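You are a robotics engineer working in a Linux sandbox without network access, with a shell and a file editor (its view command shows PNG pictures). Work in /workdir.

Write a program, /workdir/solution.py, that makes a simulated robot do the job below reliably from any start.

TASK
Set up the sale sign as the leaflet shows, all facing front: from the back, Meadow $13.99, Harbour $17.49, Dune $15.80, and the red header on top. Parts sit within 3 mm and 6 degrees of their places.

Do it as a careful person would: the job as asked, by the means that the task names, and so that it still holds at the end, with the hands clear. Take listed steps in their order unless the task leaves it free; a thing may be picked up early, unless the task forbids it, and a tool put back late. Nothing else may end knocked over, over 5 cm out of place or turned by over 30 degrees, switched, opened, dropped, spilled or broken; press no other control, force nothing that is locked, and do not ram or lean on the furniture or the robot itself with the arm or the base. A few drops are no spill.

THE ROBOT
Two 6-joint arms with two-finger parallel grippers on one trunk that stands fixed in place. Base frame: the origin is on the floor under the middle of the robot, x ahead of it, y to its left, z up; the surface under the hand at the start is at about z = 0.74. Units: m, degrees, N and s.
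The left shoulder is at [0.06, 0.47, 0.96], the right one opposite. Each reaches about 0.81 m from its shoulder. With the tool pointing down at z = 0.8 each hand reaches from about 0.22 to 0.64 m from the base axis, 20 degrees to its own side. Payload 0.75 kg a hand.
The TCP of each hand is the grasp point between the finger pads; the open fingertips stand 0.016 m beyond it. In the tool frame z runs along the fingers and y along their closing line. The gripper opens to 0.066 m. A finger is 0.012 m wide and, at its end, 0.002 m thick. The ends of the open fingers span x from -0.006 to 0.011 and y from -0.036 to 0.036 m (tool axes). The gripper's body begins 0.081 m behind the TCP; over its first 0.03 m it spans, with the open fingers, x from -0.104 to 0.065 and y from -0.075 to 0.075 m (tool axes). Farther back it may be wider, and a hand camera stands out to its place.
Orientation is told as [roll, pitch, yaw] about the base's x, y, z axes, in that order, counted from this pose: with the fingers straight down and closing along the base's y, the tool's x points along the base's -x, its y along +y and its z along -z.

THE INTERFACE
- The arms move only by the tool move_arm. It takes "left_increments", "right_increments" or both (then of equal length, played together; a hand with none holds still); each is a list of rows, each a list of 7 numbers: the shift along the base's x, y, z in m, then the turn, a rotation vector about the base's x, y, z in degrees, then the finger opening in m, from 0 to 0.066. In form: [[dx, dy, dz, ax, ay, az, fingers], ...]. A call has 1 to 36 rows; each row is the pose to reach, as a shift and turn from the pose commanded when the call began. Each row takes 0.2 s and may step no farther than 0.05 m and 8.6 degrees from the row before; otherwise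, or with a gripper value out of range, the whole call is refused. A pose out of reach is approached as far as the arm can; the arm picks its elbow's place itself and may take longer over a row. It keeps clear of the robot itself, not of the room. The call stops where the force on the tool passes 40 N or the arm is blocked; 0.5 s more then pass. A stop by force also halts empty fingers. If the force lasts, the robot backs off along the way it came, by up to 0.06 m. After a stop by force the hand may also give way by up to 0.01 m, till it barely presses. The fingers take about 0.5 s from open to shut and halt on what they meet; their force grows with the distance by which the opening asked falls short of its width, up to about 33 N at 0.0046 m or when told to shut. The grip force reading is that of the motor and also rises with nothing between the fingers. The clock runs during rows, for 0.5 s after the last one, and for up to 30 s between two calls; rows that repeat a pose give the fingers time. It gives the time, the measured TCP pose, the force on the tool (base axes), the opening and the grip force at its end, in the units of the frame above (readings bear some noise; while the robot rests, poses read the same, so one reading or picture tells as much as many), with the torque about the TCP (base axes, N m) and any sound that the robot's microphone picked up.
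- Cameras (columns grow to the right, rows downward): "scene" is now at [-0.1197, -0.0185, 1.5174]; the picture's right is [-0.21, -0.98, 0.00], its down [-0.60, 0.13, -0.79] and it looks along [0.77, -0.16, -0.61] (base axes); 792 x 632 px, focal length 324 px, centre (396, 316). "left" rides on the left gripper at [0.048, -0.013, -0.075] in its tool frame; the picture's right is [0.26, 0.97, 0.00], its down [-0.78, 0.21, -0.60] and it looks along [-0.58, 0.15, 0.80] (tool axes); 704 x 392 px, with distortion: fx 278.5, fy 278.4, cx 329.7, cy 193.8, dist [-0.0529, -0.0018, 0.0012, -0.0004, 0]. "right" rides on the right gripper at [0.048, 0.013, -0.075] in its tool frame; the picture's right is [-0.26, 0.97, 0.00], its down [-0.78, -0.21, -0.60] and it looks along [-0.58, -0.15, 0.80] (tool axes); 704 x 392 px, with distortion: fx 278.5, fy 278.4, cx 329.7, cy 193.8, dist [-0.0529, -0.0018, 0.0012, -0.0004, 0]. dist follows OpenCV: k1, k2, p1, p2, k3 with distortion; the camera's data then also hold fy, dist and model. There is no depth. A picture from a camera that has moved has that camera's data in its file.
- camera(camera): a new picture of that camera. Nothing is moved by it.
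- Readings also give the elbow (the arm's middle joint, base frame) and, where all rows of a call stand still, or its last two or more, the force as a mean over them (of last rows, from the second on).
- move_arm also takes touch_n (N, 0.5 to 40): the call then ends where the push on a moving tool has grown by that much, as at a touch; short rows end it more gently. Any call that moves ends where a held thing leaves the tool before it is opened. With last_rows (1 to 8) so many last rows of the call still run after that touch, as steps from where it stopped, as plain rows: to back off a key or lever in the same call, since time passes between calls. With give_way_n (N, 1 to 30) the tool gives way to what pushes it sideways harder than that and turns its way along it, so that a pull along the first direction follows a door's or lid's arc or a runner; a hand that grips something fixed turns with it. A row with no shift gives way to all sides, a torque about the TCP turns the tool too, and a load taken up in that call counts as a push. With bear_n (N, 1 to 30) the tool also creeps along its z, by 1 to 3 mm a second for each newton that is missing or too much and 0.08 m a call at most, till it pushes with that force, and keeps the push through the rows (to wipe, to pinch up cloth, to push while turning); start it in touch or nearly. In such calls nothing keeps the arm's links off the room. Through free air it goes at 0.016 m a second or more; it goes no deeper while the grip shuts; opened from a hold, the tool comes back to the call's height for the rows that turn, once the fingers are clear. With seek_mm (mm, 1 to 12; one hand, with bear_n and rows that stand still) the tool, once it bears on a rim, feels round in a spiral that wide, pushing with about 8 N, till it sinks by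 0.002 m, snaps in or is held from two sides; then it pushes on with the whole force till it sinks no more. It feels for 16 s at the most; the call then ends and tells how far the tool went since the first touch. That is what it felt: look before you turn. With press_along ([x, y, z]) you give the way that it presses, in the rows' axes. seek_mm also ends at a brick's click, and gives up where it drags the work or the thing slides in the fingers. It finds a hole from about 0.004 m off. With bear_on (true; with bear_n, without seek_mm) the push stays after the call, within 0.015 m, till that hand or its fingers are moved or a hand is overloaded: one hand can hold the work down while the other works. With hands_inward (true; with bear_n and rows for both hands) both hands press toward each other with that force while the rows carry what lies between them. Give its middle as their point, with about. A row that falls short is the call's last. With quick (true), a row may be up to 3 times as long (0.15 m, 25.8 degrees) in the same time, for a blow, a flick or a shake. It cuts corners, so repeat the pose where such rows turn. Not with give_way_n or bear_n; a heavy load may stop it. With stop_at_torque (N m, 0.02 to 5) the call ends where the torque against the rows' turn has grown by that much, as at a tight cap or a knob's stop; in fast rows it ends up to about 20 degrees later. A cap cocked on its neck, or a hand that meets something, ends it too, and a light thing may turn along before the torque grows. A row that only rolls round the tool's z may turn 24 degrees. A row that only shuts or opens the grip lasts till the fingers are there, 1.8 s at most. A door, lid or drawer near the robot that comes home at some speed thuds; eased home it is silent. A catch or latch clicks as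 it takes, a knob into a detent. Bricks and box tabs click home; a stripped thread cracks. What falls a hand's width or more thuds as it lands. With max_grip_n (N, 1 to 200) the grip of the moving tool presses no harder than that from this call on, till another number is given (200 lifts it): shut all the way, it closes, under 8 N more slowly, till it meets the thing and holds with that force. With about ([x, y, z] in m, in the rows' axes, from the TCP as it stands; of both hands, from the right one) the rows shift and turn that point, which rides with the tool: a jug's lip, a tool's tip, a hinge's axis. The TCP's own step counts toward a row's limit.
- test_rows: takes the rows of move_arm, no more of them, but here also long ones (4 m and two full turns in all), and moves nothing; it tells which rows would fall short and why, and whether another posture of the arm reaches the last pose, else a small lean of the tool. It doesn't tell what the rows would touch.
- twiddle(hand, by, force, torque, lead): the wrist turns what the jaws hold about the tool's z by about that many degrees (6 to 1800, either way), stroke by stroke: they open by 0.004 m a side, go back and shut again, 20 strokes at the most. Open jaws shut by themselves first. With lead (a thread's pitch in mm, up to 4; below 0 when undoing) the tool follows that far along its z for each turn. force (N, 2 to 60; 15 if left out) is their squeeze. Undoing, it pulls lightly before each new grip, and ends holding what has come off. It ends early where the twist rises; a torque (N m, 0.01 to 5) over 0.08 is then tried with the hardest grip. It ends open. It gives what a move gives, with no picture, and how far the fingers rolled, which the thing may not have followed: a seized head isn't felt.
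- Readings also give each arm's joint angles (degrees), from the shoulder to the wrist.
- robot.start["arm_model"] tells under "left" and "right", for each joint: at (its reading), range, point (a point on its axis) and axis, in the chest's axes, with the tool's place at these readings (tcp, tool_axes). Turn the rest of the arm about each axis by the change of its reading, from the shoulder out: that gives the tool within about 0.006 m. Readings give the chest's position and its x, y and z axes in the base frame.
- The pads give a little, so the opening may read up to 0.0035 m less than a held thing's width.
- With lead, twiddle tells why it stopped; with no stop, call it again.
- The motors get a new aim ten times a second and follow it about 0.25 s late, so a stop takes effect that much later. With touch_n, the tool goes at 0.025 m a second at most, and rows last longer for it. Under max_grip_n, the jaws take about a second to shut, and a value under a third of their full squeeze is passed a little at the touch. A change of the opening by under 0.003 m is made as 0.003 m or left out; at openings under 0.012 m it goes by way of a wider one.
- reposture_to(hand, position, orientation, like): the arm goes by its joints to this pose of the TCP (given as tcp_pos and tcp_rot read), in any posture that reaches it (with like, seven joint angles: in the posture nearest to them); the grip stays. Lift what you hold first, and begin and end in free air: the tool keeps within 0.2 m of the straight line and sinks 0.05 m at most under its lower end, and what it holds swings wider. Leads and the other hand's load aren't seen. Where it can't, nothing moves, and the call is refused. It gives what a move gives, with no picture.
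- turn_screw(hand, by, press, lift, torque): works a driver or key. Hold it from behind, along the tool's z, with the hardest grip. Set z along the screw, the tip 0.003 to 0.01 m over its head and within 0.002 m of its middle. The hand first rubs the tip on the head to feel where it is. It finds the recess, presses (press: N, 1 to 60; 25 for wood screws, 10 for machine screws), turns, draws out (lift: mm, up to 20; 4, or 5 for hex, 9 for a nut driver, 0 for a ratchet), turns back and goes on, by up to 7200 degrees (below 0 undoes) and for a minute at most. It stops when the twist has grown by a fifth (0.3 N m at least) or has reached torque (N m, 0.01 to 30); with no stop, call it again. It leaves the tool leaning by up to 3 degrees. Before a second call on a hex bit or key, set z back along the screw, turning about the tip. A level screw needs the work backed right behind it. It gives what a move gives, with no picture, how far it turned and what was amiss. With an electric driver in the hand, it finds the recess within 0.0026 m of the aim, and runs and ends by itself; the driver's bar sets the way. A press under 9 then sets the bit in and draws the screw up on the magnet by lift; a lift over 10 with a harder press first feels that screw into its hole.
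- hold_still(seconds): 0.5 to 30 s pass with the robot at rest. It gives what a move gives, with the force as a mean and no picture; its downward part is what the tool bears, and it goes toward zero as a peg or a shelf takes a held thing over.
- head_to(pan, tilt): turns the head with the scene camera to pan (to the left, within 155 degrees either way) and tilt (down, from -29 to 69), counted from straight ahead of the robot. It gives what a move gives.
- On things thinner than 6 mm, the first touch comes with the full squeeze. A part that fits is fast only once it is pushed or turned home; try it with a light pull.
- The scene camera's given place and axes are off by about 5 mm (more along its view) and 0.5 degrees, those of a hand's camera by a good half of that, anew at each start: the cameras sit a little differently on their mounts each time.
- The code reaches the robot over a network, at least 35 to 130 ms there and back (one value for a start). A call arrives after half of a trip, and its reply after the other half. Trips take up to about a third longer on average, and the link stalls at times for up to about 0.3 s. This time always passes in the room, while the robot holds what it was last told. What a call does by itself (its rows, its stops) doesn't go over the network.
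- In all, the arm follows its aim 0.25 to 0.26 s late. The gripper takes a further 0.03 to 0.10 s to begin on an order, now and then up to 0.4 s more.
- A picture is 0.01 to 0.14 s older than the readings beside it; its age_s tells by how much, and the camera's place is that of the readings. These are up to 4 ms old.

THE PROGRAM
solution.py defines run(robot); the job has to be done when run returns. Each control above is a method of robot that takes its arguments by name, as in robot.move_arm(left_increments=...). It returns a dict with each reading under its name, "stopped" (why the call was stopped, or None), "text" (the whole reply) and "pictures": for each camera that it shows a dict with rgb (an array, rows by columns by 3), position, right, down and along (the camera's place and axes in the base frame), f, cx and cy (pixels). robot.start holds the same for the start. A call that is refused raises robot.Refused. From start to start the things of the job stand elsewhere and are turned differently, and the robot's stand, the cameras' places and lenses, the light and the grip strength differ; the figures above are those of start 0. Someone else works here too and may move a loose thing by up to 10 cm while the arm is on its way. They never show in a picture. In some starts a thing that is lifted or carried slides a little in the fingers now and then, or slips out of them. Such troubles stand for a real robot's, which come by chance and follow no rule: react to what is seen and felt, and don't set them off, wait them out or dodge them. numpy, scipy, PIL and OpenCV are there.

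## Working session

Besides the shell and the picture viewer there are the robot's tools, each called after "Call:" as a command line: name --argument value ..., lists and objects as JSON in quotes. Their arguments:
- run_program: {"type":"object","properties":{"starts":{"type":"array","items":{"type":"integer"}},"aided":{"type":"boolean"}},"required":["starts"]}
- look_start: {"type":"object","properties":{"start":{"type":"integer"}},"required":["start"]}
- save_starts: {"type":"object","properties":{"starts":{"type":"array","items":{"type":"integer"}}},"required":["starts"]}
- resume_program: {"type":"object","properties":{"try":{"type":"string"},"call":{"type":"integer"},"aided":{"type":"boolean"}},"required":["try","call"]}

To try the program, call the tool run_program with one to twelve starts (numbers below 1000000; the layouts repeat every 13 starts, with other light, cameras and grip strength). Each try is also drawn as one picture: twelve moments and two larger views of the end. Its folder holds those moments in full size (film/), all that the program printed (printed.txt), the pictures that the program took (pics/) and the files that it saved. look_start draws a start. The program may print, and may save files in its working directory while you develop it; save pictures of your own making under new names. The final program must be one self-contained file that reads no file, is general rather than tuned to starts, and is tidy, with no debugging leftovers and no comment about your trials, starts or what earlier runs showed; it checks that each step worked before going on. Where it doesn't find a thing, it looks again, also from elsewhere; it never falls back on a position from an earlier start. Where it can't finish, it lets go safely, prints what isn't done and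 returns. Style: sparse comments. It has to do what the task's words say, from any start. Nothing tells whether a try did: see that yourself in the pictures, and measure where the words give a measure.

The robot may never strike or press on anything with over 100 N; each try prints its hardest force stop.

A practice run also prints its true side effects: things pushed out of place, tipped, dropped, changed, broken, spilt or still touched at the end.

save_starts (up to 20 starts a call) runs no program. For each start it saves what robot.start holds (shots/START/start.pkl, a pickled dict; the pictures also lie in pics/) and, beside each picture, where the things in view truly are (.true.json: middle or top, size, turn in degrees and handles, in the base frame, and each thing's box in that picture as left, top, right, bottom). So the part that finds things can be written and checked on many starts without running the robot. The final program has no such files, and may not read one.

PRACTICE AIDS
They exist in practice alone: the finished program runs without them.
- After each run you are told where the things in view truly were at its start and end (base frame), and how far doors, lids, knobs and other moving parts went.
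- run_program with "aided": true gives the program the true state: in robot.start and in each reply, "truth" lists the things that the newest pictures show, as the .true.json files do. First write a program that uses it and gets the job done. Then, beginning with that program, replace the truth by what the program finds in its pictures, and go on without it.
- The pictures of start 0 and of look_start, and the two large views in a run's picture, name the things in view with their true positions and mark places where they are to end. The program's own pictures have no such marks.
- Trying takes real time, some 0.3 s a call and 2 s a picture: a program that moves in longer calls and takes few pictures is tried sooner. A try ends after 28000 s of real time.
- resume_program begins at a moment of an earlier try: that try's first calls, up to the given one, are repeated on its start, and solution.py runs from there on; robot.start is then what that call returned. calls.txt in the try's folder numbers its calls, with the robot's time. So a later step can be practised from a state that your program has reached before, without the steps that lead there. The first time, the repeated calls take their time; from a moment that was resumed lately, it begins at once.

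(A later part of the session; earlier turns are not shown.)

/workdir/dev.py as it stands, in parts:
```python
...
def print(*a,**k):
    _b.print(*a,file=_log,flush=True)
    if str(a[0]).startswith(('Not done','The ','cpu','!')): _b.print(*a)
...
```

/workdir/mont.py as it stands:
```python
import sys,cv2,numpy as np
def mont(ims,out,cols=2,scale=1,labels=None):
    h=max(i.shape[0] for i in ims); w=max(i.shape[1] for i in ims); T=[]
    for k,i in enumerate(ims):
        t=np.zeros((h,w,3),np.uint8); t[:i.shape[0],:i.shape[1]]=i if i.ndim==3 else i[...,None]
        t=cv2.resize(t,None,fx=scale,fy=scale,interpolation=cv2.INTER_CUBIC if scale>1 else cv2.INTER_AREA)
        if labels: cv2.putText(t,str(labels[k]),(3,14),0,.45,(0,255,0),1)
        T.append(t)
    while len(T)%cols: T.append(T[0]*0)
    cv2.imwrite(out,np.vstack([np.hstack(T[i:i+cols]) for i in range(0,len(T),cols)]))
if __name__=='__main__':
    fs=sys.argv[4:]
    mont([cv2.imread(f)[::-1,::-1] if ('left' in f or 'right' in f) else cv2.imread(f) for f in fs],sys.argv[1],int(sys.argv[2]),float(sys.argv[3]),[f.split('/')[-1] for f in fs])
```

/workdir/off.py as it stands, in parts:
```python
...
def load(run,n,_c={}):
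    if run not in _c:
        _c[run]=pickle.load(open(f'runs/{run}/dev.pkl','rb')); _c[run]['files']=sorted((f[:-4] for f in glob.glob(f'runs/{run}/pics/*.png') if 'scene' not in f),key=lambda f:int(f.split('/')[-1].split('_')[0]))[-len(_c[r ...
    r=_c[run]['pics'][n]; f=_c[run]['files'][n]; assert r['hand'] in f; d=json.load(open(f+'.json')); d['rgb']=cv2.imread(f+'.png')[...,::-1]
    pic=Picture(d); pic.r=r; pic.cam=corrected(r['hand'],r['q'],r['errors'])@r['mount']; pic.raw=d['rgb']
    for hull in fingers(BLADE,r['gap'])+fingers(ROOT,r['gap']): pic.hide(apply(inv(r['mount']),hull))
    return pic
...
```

View /workdir/v/a.png

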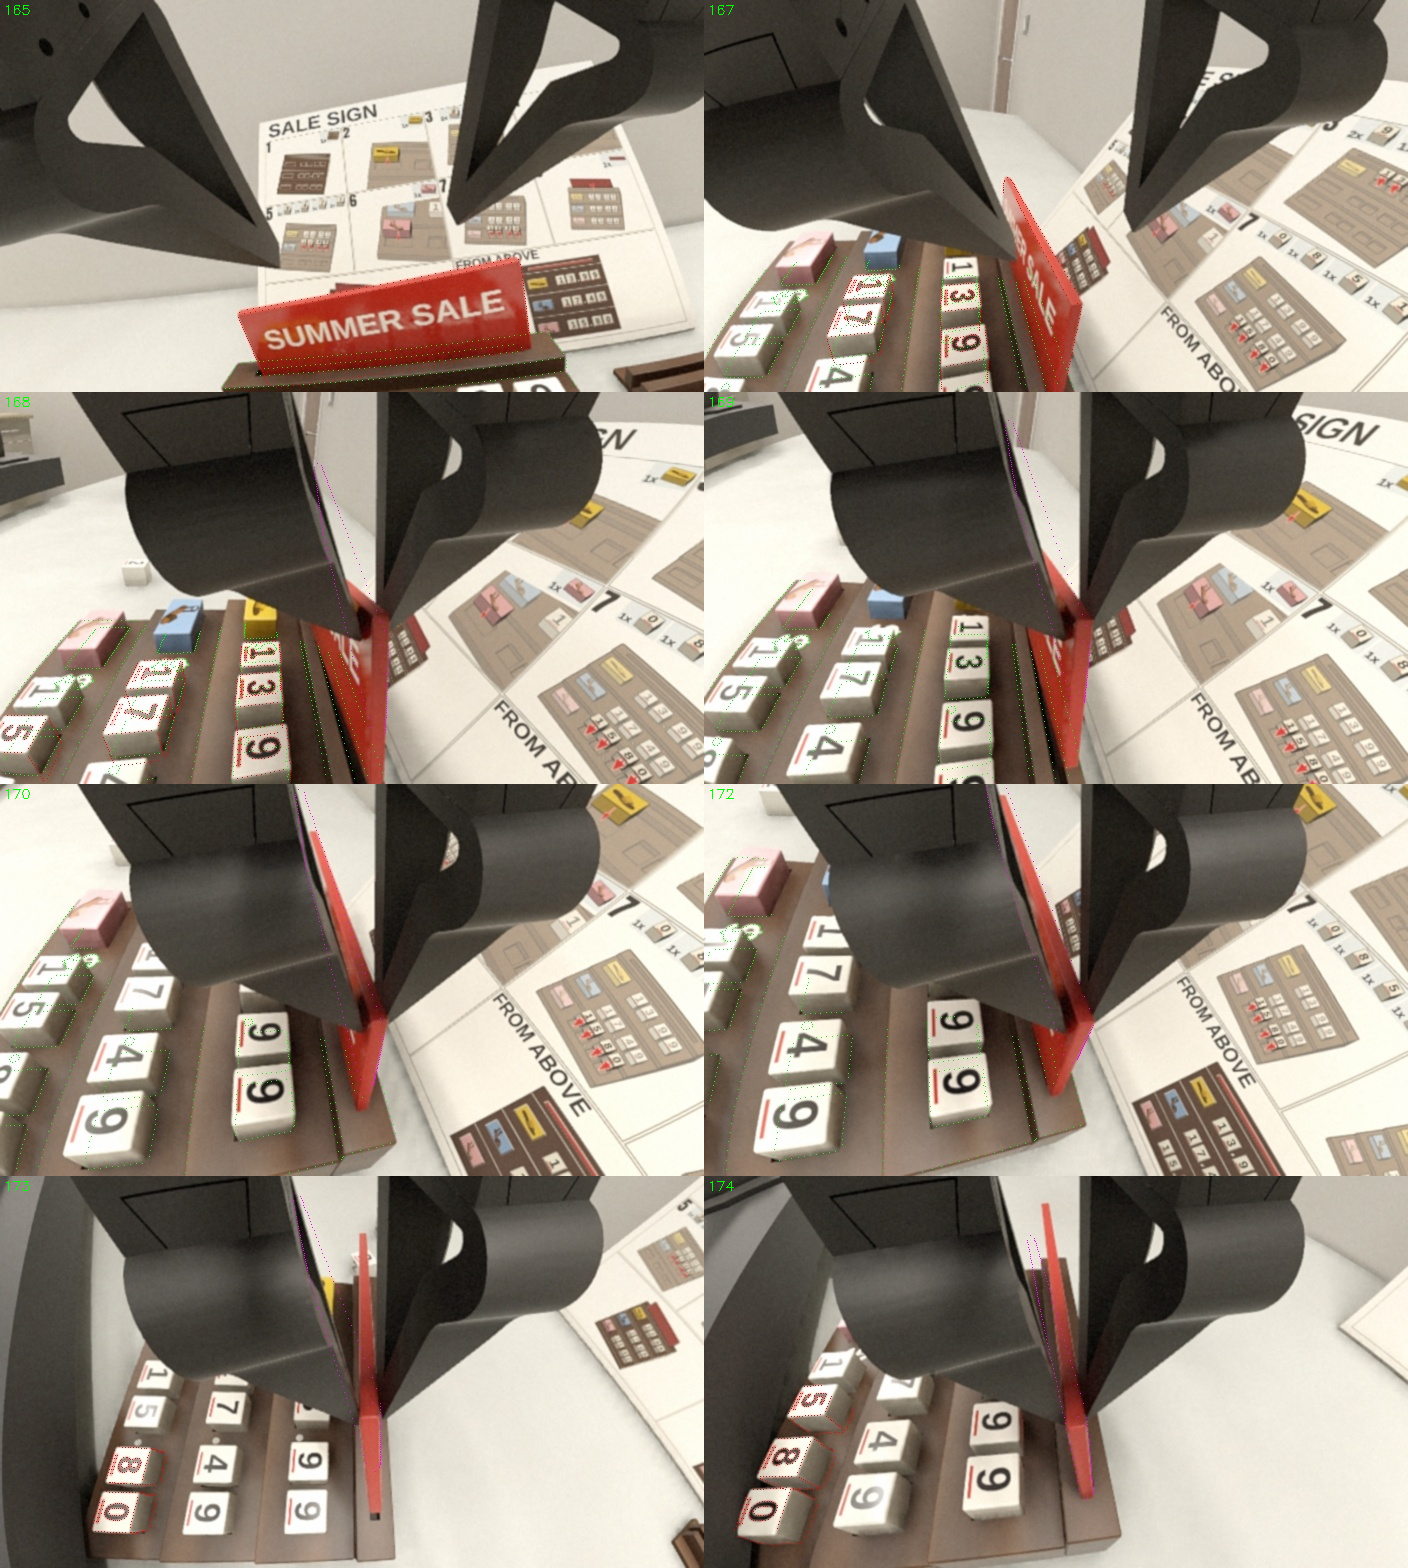

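```bash
cd /workdir; for d in runs/014_* runs/015_start[3-7]; do echo $d; awk '/===== the header/,0' $d/log.txt | grep -E "^L|--" | awk '/-- insert/,0' | sed -E 's/S[0-9.]+\/[0-9]+ //; s/ +/ /g' | grep "^L" | cut -c1-150; done
```

```text
runs/014_start1
L164 c606 r Hhea 0.97/0.96 G[ -0.3 -86.9 18.4] y90.3 r-0.2 t31.4 gap4.8 [] off[ -3.9 -0.3 39.1 1.7 -14.5 -0.4]
L165 c608 r Hhea 0.98/0.93 G[ -0.1 -86.8 17.7] y90.3 r0.1 t32.1 gap4.8 [] off[ -5.4 1.5 21.8 1.5 -14.3 -0.5]
L166 c612 r Hhea 0.91/0.96 G[ -0.2 -86.5 17.9] y90.5 r0.7 t32.2 gap4.8 [] off[ -8.9 -2.1 10.1 -0.1 -15. -0.2]
L167 c619 r [hea] off[-0.7 -0.3 1. -0.5 -0.4 -0.4]
runs/014_start11
L151 c553 r Hhea 0.97/0.95 G[ -0. -86.5 17.6] y90.2 r-0.0 t30.1 gap4.9 [] off[ -5.7 0.2 36.8 1.2 -14.9 -0.5]
L152 c555 r Hhea 0.98/0.88 G[ 0.1 -86.5 16.7] y90.1 r0.3 t31.3 gap4.9 [] off[ -7.2 -1.2 19.3 0.8 -15. -0.3]
L153 c559 r Hhea 0.89/0.88 G[ 0. -86.4 16.7] y90.1 r0.8 t32.1 gap4.9 [] off[ -9.8 -1.5 8.2 -0.8 -15.5 0.2]
L154 c566 r [hea] off[-1.2 -0.3 0.8 -0.3 -0.1 -0.3]
runs/014_start2
L126 c449 l Hhea 0.98/0.92 G[-0.2 89.5 16.9] y-90.3 r0.1 t30.2 gap5.0 [] off[ -4.3 -2.1 44.6 -2.7 -15.7 0.5]
L127 c451 l Hhea 0.96/0.95 G[-0.1 89.5 16.2] y-89.5 r0.0 t31.2 gap5.0 [] off[ -9.2 0.4 14.8 -0.8 -14.5 -0.4]
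L128 c455 l Hhea 0.93/0.90 G[-0. 89.2 15.5] y-89.2 r-0.5 t32.1 gap5.0 [] off[ -8.5 4.6 12.2 1.1 -15.9 -0.1]
L129 c459 l Hhea 0.97/1.00 G[-0. 88.9 15.9] y-89.6 r-0.1 t31.3 gap5.0 [] off[ -5.6 -1.7 39.6 -2.7 -14.9 -0. ]
L130 c461 l Hhea 0.96/0.92 G[ 0.1 88.9 15.5] y-89.6 r-0.3 t31.9 gap5.0 [] off[ -6.3 -1.1 19.9 -1.7 -15. 0.3]
L131 c464 l Hhea 0.95/0.84 G[-0. 88.8 15.5] y-89.6 r-0.8 t32.4 gap5.0 [] off[ -9.4 1.9 9.3 0.6 -15.5 0.1]
L132 c471 l [hea] off[-1.6 -1. 1.2 0.8 -0.6 1. ]
runs/015_start3
L147 c543 r Hhea 0.97/0.98 G[ -0.3 -84.2 21. ] y89.7 r-0.5 t29.8 gap4.8 [] off[ -5.6 0.9 33.5 2.2 -13.4 -1. ]
L148 c545 r Hhea 1.00/0.96 G[ -0.3 -84.3 20.4] y89.6 r-0.4 t30.3 gap4.8 [] off[ -3.8 1.4 20.1 1.2 -13.2 -0.1]
L149 c549 r Hhea 0.98/0.95 G[ -0.3 -84. 18. ] y89.9 r0.2 t32.7 gap4.8 [] off[ -7.6 -2.9 11.4 -2.6 -14.1 -0.3]
L150 c553 r Hhea 0.97/0.98 G[ -0.3 -83.9 19.1] y89.9 r-0.2 t31.5 gap4.8 [] off[ -5.2 -0.6 35.9 3.2 -13.4 -0.5]
L151 c555 r Hhea 1.00/0.93 G[ -0.2 -83.9 18.7] y89.7 r-0.3 t32.0 gap4.8 [] off[ -4.7 1.2 20.3 1.3 -14.1 0.4]
L152 c559 r Hhea 0.89/0.96 G[ -0.2 -83.9 18.7] y89.7 r0.4 t33.2 gap4.8 [] off[ -9.5 -0.7 7.7 -1. -15.1 0.1]
L153 c566 r [hea] off[-1. -0.1 0.4 -0.2 -0.4 -0.2]
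runs/015_start4
L143 c507 r Hhea 1.00/1.00 G[ -0.2 -87.6 15.9] y90.0 r-0.1 t30.2 gap4.8 [] off[ -3.8 3.2 45.3 3.1 -15.2 -0.8]
L144 c509 r Hhea 1.00/0.88 G[ -0.1 -87.5 15.4] y89.6 r-0.3 t30.9 gap4.8 [] off[ -5.4 1. 21.2 0.9 -13.9 0.3]
L145 c513 r Hhea 0.97/0.92 G[ -0.1 -87.6 15.1] y89.6 r0.2 t31.7 gap4.8 [] off[ -9.7 0.3 8.7 -0.9 -14.6 0.3]
L146 c520 r [hea] off[-0.1 -1.1 -0.3 0.5 -0.5 0.8]
runs/015_start5
L166 c600 r Hhea 0.98/0.98 G[ -0.1 -86.5 17.9] y90.2 r-0.2 t29.8 gap5.0 [] off[ -4.9 2.4 39.2 1.7 -14.8 -0.4]
L167 c602 r Hhea 0.96/0.98 G[ -0.1 -86.4 17.9] y90.3 r-0.2 t30.1 gap5.0 [] off[ -2.5 0.9 23.5 1.5 -14.4 -0.3]
L168 c605 r Hhea 0.91/0.93 G[ -0.3 -86.2 17.9] y90.4 r0.8 t31.3 gap5.0 [] off[ -9.6 -0.7 7.9 -1.2 -15.4 -0.1]
L169 c612 r [hea] off[ 0. -0.5 -0.3 0.2 -0.6 0.3]
runs/015_start6
L128 c463 r Hhea 0.99/0.97 G[ -0.1 -87.9 13.1] y90.4 r-0.6 t22.7 gap4.9 [] off[ -7.2 3.5 39.9 2.7 -16.9 -0.5]
L129 c465 r Hhea 0.97/0.85 G[ 0.1 -88.2 13. ] y90.0 r-0.1 t23.8 gap4.9 [] off[ -8.5 1.6 20.3 0.9 -16.4 0.1]
L130 c468 r Hhea 0.81/0.78 G[ -0.1 -87.9 13. ] y89.9 r0.5 t24.8 gap4.9 [] off[-10.8 -0.9 9.1 -0.8 -16.8 0.1]
L131 c475 r [hea] off[ 2.1 -0.7 -0.9 0.5 2.6 0.7]
runs/015_start7
L160 c584 r Hhea 0.99/1.00 G[ 0.2 -91.7 19.4] y90.3 r0.4 t27.5 gap5.0 [] off[ -4.3 1.4 39.4 2.9 -14.5 -0.3]
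L161 c586 r Hhea 0.98/0.84 G[ 0.3 -92. 19. ] y90.2 r0.7 t28.1 gap5.0 [] off[ -4.9 2.3 17.8 1.1 -14.1 0.5]
L162 c590 r Hhea 0.79/0.83 G[ 0.2 -91.7 19. ] y90.1 r1.3 t29.0 gap5.0 [] off[ -9.8 -1. 8.2 -0.6 -14.7 0.2]
L163 c597 r [hea] off[-1.3 1. 1. -0.9 -0.3 -1.1]
```

```bash
cd /workdir; for d in runs/015_start[478]; do echo $d; grep -B4 -A6 "LOST" $d/log.txt | cut -c1-170; done
```

```text
runs/015_start4
L18 c70 r S0.95/679 [mea] off[-0.7 -0.7 -0.3  0.  -1.6  0.7]
===== 1 in the back row c70
  -- take c70
L19 c72 r [0 1]
  -- LOST in take
  -- take c72
L20 c74 r [0 1]
L21 c79 r H1 0.92/0.89 G[-3.   0.2  4.4] y-0.3 r-0.1 t35.3 gap25.0 []
  -- insert c79
L22 c81 r S0.84/546 H1 0.90/0.89 G[-2.5  0.1  4.1] y-0.3 r-0.3 t35.1 gap25.0 [] off[ -0.5   0.7  34.3  12.5 -12.1  -1.4]
L23 c83 r S0.79/507 H1 0.91/0.88 G[-2.7  0.1  4.2] y-0.5 r-0.5 t35.3 gap25.0 [] off[  0.1   1.9  19.9  12.7 -11.9  -0.8]
runs/015_start7
L61 c218 r S0.74/799 [hea 1 9 3] off[-0.2 -0.3 -0.1  0.6 -1.7  0.1]
===== 9 in the back row c218
  -- take c218
L62 c222 l [5 2 8]
  -- LOST in take
  -- take c222
L63 c224 l [9 7 1 8 9]
L64 c229 l H9 0.97/0.89 G[-0.1  0.   0.2] y0.7 r0.5 t11.5 gap24.8 [7 2 8 9]
  -- set_down c229
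L65 c231 l H9 0.96/0.94 G[-0.1 -0.1  0.4] y0.6 r0.3 t11.7 gap24.8 [7]
L66 c236 l [9 7]
runs/015_start8
L75 c288 r S0.83/1010 [1 1 har 3] off[ 0.3 -0.7  0.3  1.2 -1.4 -0.8]
===== 7 in the middle row c288
  -- take c288
L76 c292 l S0.94/342 [8 4 2]
  -- LOST in take
L77 c294 l S0.92/793 [1 8 2 2 9]
L78 c296 l S0.88/2240 [1 2 2 7]
  -- take c296
L79 c300 r S0.86/410 [har 2 7]
L80 c307 r S0.89/276 H7 0.89/0.85 G[ 2.1 -1.9  5.8] y91.0 r-1.4 t24.2 gap25.0 [2]
  -- insert c307
```

```bash
cd /workdir; cat > t_x.py <<'E'
import pickle,sys,numpy as np
def show(run,n,name):
    d=pickle.load(open(f'runs/{run}/dev.pkl','rb'))['pics']
    for i in n: print(run,i,[(np.round(M[:3,3]*1e3).astype(int).tolist(),round(np.degrees(np.arctan2(M[1,0],M[0,0])))) for k,M in d[i]['things'] if k==name])
show('015_start4',[18,19,20],'1'); show('015_start7',[61,62,63],'9'); show('015_start8',[75,76,77,78,79],'7')
E
python3 t_x.py; grep -v "^L" runs/015_start7/log.txt | head -3; head -30 runs/015_start7/log.txt | cut -c1-100; sed -n 1,30p runs/015_start5/log.txt | cut -c1-80
```

```text
015_start4 18 [([368, 171, 753], -20), ([408, 21, 754], -40), ([386, -358, 756], -32)]
015_start4 19 [([368, 171, 753], -20), ([408, 21, 754], -40), ([446, -413, 754], -31)]
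015_start4 20 [([368, 171, 753], -20), ([408, 21, 754], -40), ([447, -416, 753], -31)]
015_start7 61 [([595, 217, 754], 3), ([637, -169, 792], 0), ([560, 148, 751], -28)]
015_start7 62 [([637, -169, 792], 0), ([560, 148, 751], -28)]
015_start7 63 [([637, -169, 792], 0), ([561, 150, 753], -28), ([643, 304, 754], 7)]
015_start8 75 [([542, 82, 753], -24)]
015_start8 76 []
015_start8 77 []
015_start8 78 [([463, 42, 751], -27)]
015_start8 79 [([462, 42, 755], -28)]
===== meadow in the back row c96
  -- take c96
  -- insert c105
L0 c14 r S0.95/1346 []
L1 c16 r S0.93/1337 [1]
L2 c18 r S0.94/696 [hea mea 1]
L3 c22 l S0.94/1397 []
L4 c24 l S0.95/1299 []
L5 c28 l S0.93/922 [4 9 5]
L6 c32 r []
L7 c34 r [hea dun 0 1]
L8 c38 l [9 2 9 7]
L9 c42 r [hea mea 0 har]
L10 c44 r [1]
L11 c48 l [9 5 7 2 1 3]
L12 c50 l [1]
L13 c52 l []
L14 c56 r []
L15 c58 r S0.86/404 [hea]
L16 c60 r [hea]
L17 c64 l [5]
L18 c68 r [1]
L19 c72 l S0.90/1678 [1 9 2 2]
L20 c74 l [9]
L21 c76 l []
L22 c80 r S0.95/1352 []
L23 c82 r S0.86/787 [hea 0]
L24 c84 r [1]
L25 c86 r S0.95/758 [9 7 2]
L26 c88 r [dun]
L27 c90 r S0.86/242 [hea mea]
L28 c94 l [9 9 9 2 1]
L29 c96 l [4 5 8]
L0 c16 r S0.97/1354 []
L1 c18 r S0.97/1389 [1]
L2 c20 r S0.98/737 [hea mea]
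L3 c24 l S0.97/1306 []
L4 c26 l S0.95/1360 []
L5 c28 l S0.95/977 [8 9 3]
L6 c30 l []
L7 c34 r [0 har 1]
L8 c38 l [1 9 2 4 2 1 7]
L9 c42 r [hea 1]
L10 c44 r [hea 0 har 1]
L11 c46 r S0.79/422 []
L12 c50 l [9 3 4 2 7 5]
L13 c54 r [dun]
L14 c58 l []
L15 c62 r []
L16 c66 l [2]
L17 c68 l [5]
L18 c72 r []
L19 c76 l [1 9 2 1]
L20 c78 l [1 8 9 9 2 4 1 7]
L21 c82 r []
L22 c84 r S0.99/1350 [0]
L23 c86 r []
L24 c88 r S0.98/874 [1 4 2 1 7]
L25 c90 r S0.94/656 [hea]
L26 c92 r [hea mea 1]
L27 c94 r [0]
L28 c96 r [1]
L29 c100 l S0.95/387 [8 9 3 4 2 9]
```

```bash
cd /workdir; ls runs/015_start8 | grep -v "^L"; ls runs/015_start8/pics | tail -8; python3 - <<'E'
import json,glob
f=sorted(glob.glob('shots/8/pics/*scene*.true.json'))[0]
print(json.dumps(json.load(open(f)))[:100]); 
d=json.load(open(f)); d=d if isinstance(d,list) else list(d.values())[0]
print([x for x in d if 'header' in json.dumps(x)])
E
```

```text
calls.txt
dev.pkl
film
film.png
log.txt
pics
printed.txt
solution.py
741_scene.json
741_scene.png
743_scene.json
743_scene.png
745_scene.json
745_scene.png
747_scene.json
747_scene.png
{"time_s": 0.0, "things": [{"name": "dune style block", "centre": [0.419, -0.303, 0.754], "size": [0Traceback (most recent call last):
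  File "<stdin>", line 5, in <module>
TypeError: 'float' object is not iterable
```

```bash
cd /workdir; awk '/===== 8 in/,/===== 0/' runs/015_start7/log.txt | cut -c1-150;  awk '/===== 5 in/,/===== 0/' runs/015_start5/log.txt | cut -c1-150 | head -24; awk '/===== dune/,/===== 1/' runs/015_start4/log.txt | cut -c1-150 | head -5
```

```text
===== 8 in the front row c510
  -- take c510
L141 c514 l S0.81/412 [har 8]
L142 c520 l S0.88/156 H8 0.43/0.16 G[-0.   5.7  0.9] y-90.0 r-0.0 t47.6 gap25.9 []
  -- set_down c520
L143 c522 l S0.82/580 H8 0.52/0.13 G[-0.   5.7  0.9] y-90.0 r-0.0 t47.6 gap25.9 [dun]
L144 c527 l S0.77/1408 [8]
  -- take c527
L145 c531 r S0.92/998 [dun har 8]
L146 c536 r S0.97/527 H8 0.94/0.89 G[-0.3  0.2  0.8] y-0.2 r-0.9 t-0.3 gap24.8 [dun]
  -- insert c536
L147 c538 r S0.91/1412 H8 0.88/0.86 G[-0.2  0.1  0.5] y-0.3 r-1.0 t-0.4 gap24.8 [] off[  2.6  -0.9  34.7  11.3 -12.   -1.4]
L148 c540 r S0.86/1437 H8 0.88/0.88 G[-0.1  0.1  0.3] y-0.3 r-0.9 t-0.5 gap24.8 [] off[ -0.4  -0.3  18.9  11.7 -11.9  -1.3]
L149 c543 r S0.87/966 H8 0.92/0.92 G[-0.4  0.2  0.6] y-0.2 r-0.4 t-1.4 gap24.8 [] off[-0.4 -0.6  1.   0.1 -1.7 -0.3]
  -- drop_in c544
L150 c547 r S0.91/1548 [4 5 dun 9 9 1 8 9 0] off[ 0.4 -0.3  0.6  0.5 -1.4  0.4]
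===== 0 in the front row c547
===== 5 in the front row c481
  -- take c481
L132 c485 l [5]
L133 c490 l H5 0.33/0.36 G[0.  5.3 1.4] y-90.0 r-0.0 t46.7 gap24.8 []
  -- set_down c490
L134 c492 l S0.83/1083 H5 0.34/0.35 G[0.  5.3 1.4] y-90.0 r-0.0 t46.7 gap24.8 [1 1 4 7]
L135 c497 l S0.85/1081 [1 1 5 7]
  -- take c497
L136 c501 r S0.91/811 [1 1 5 7]
L137 c506 r S0.97/307 H5 0.93/0.96 G[0.2 0.5 1.4] y89.9 r0.6 t-0.6 gap24.8 [1]
  -- insert c506
L138 c508 r S0.89/1281 H5 0.93/0.96 G[0.2 0.8 0.9] y89.7 r0.7 t-0.7 gap24.8 [] off[  2.7  -1.9  37.4  12.  -11.7  -1.2]
L139 c510 r S0.88/1073 H5 0.92/0.95 G[0.2 0.7 1.1] y89.7 r0.7 t-0.7 gap24.8 [] off[  1.4  -0.5  19.4  12.  -11.9  -1.1]
L140 c513 r S0.81/712 H5 0.92/0.98 G[0.4 0.7 1. ] y89.7 r-0.0 t-0.8 gap24.8 [] off[-0.3 -0.6  0.7  0.4  0.   0.1]
  -- drop_in c514
L141 c517 r S0.89/1574 [1 3 9 4 5 dun 7] off[-0.5 -0.1  0.8  1.2 -0.6 -0.4]
===== 8 in the front row c517
L142 c519 r S0.97/353 [hea]
L143 c521 r [0]
L144 c523 r [hea]
L145 c527 l []
L146 c529 l [8]
  -- take c529
L147 c531 l S0.88/689 [dun 8]
===== dune in the front row c350
  -- take c350
L98 c352 r S0.92/503 [dun]
L99 c357 r S0.93/302 Hdun 0.39/0.93 G[ 0.  -1.   3.1] y90.0 r0.0 t24.0 gap25.0 []
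  -- insert c357
```

```bash
cd /workdir; python3 - <<'E'
import cv2
from mont import mont
fs=[('015_start7',141),('015_start7',142),('015_start5',132),('015_start5',133),('015_start4',99),('015_start5',141)]
mont([cv2.imread(f'runs/{r}/L{n:03d}.jpg') for r,n in fs],'v/a.png',2,1,[f'{r} {n}' for r,n in fs])
E
```

```text
(no output)
```

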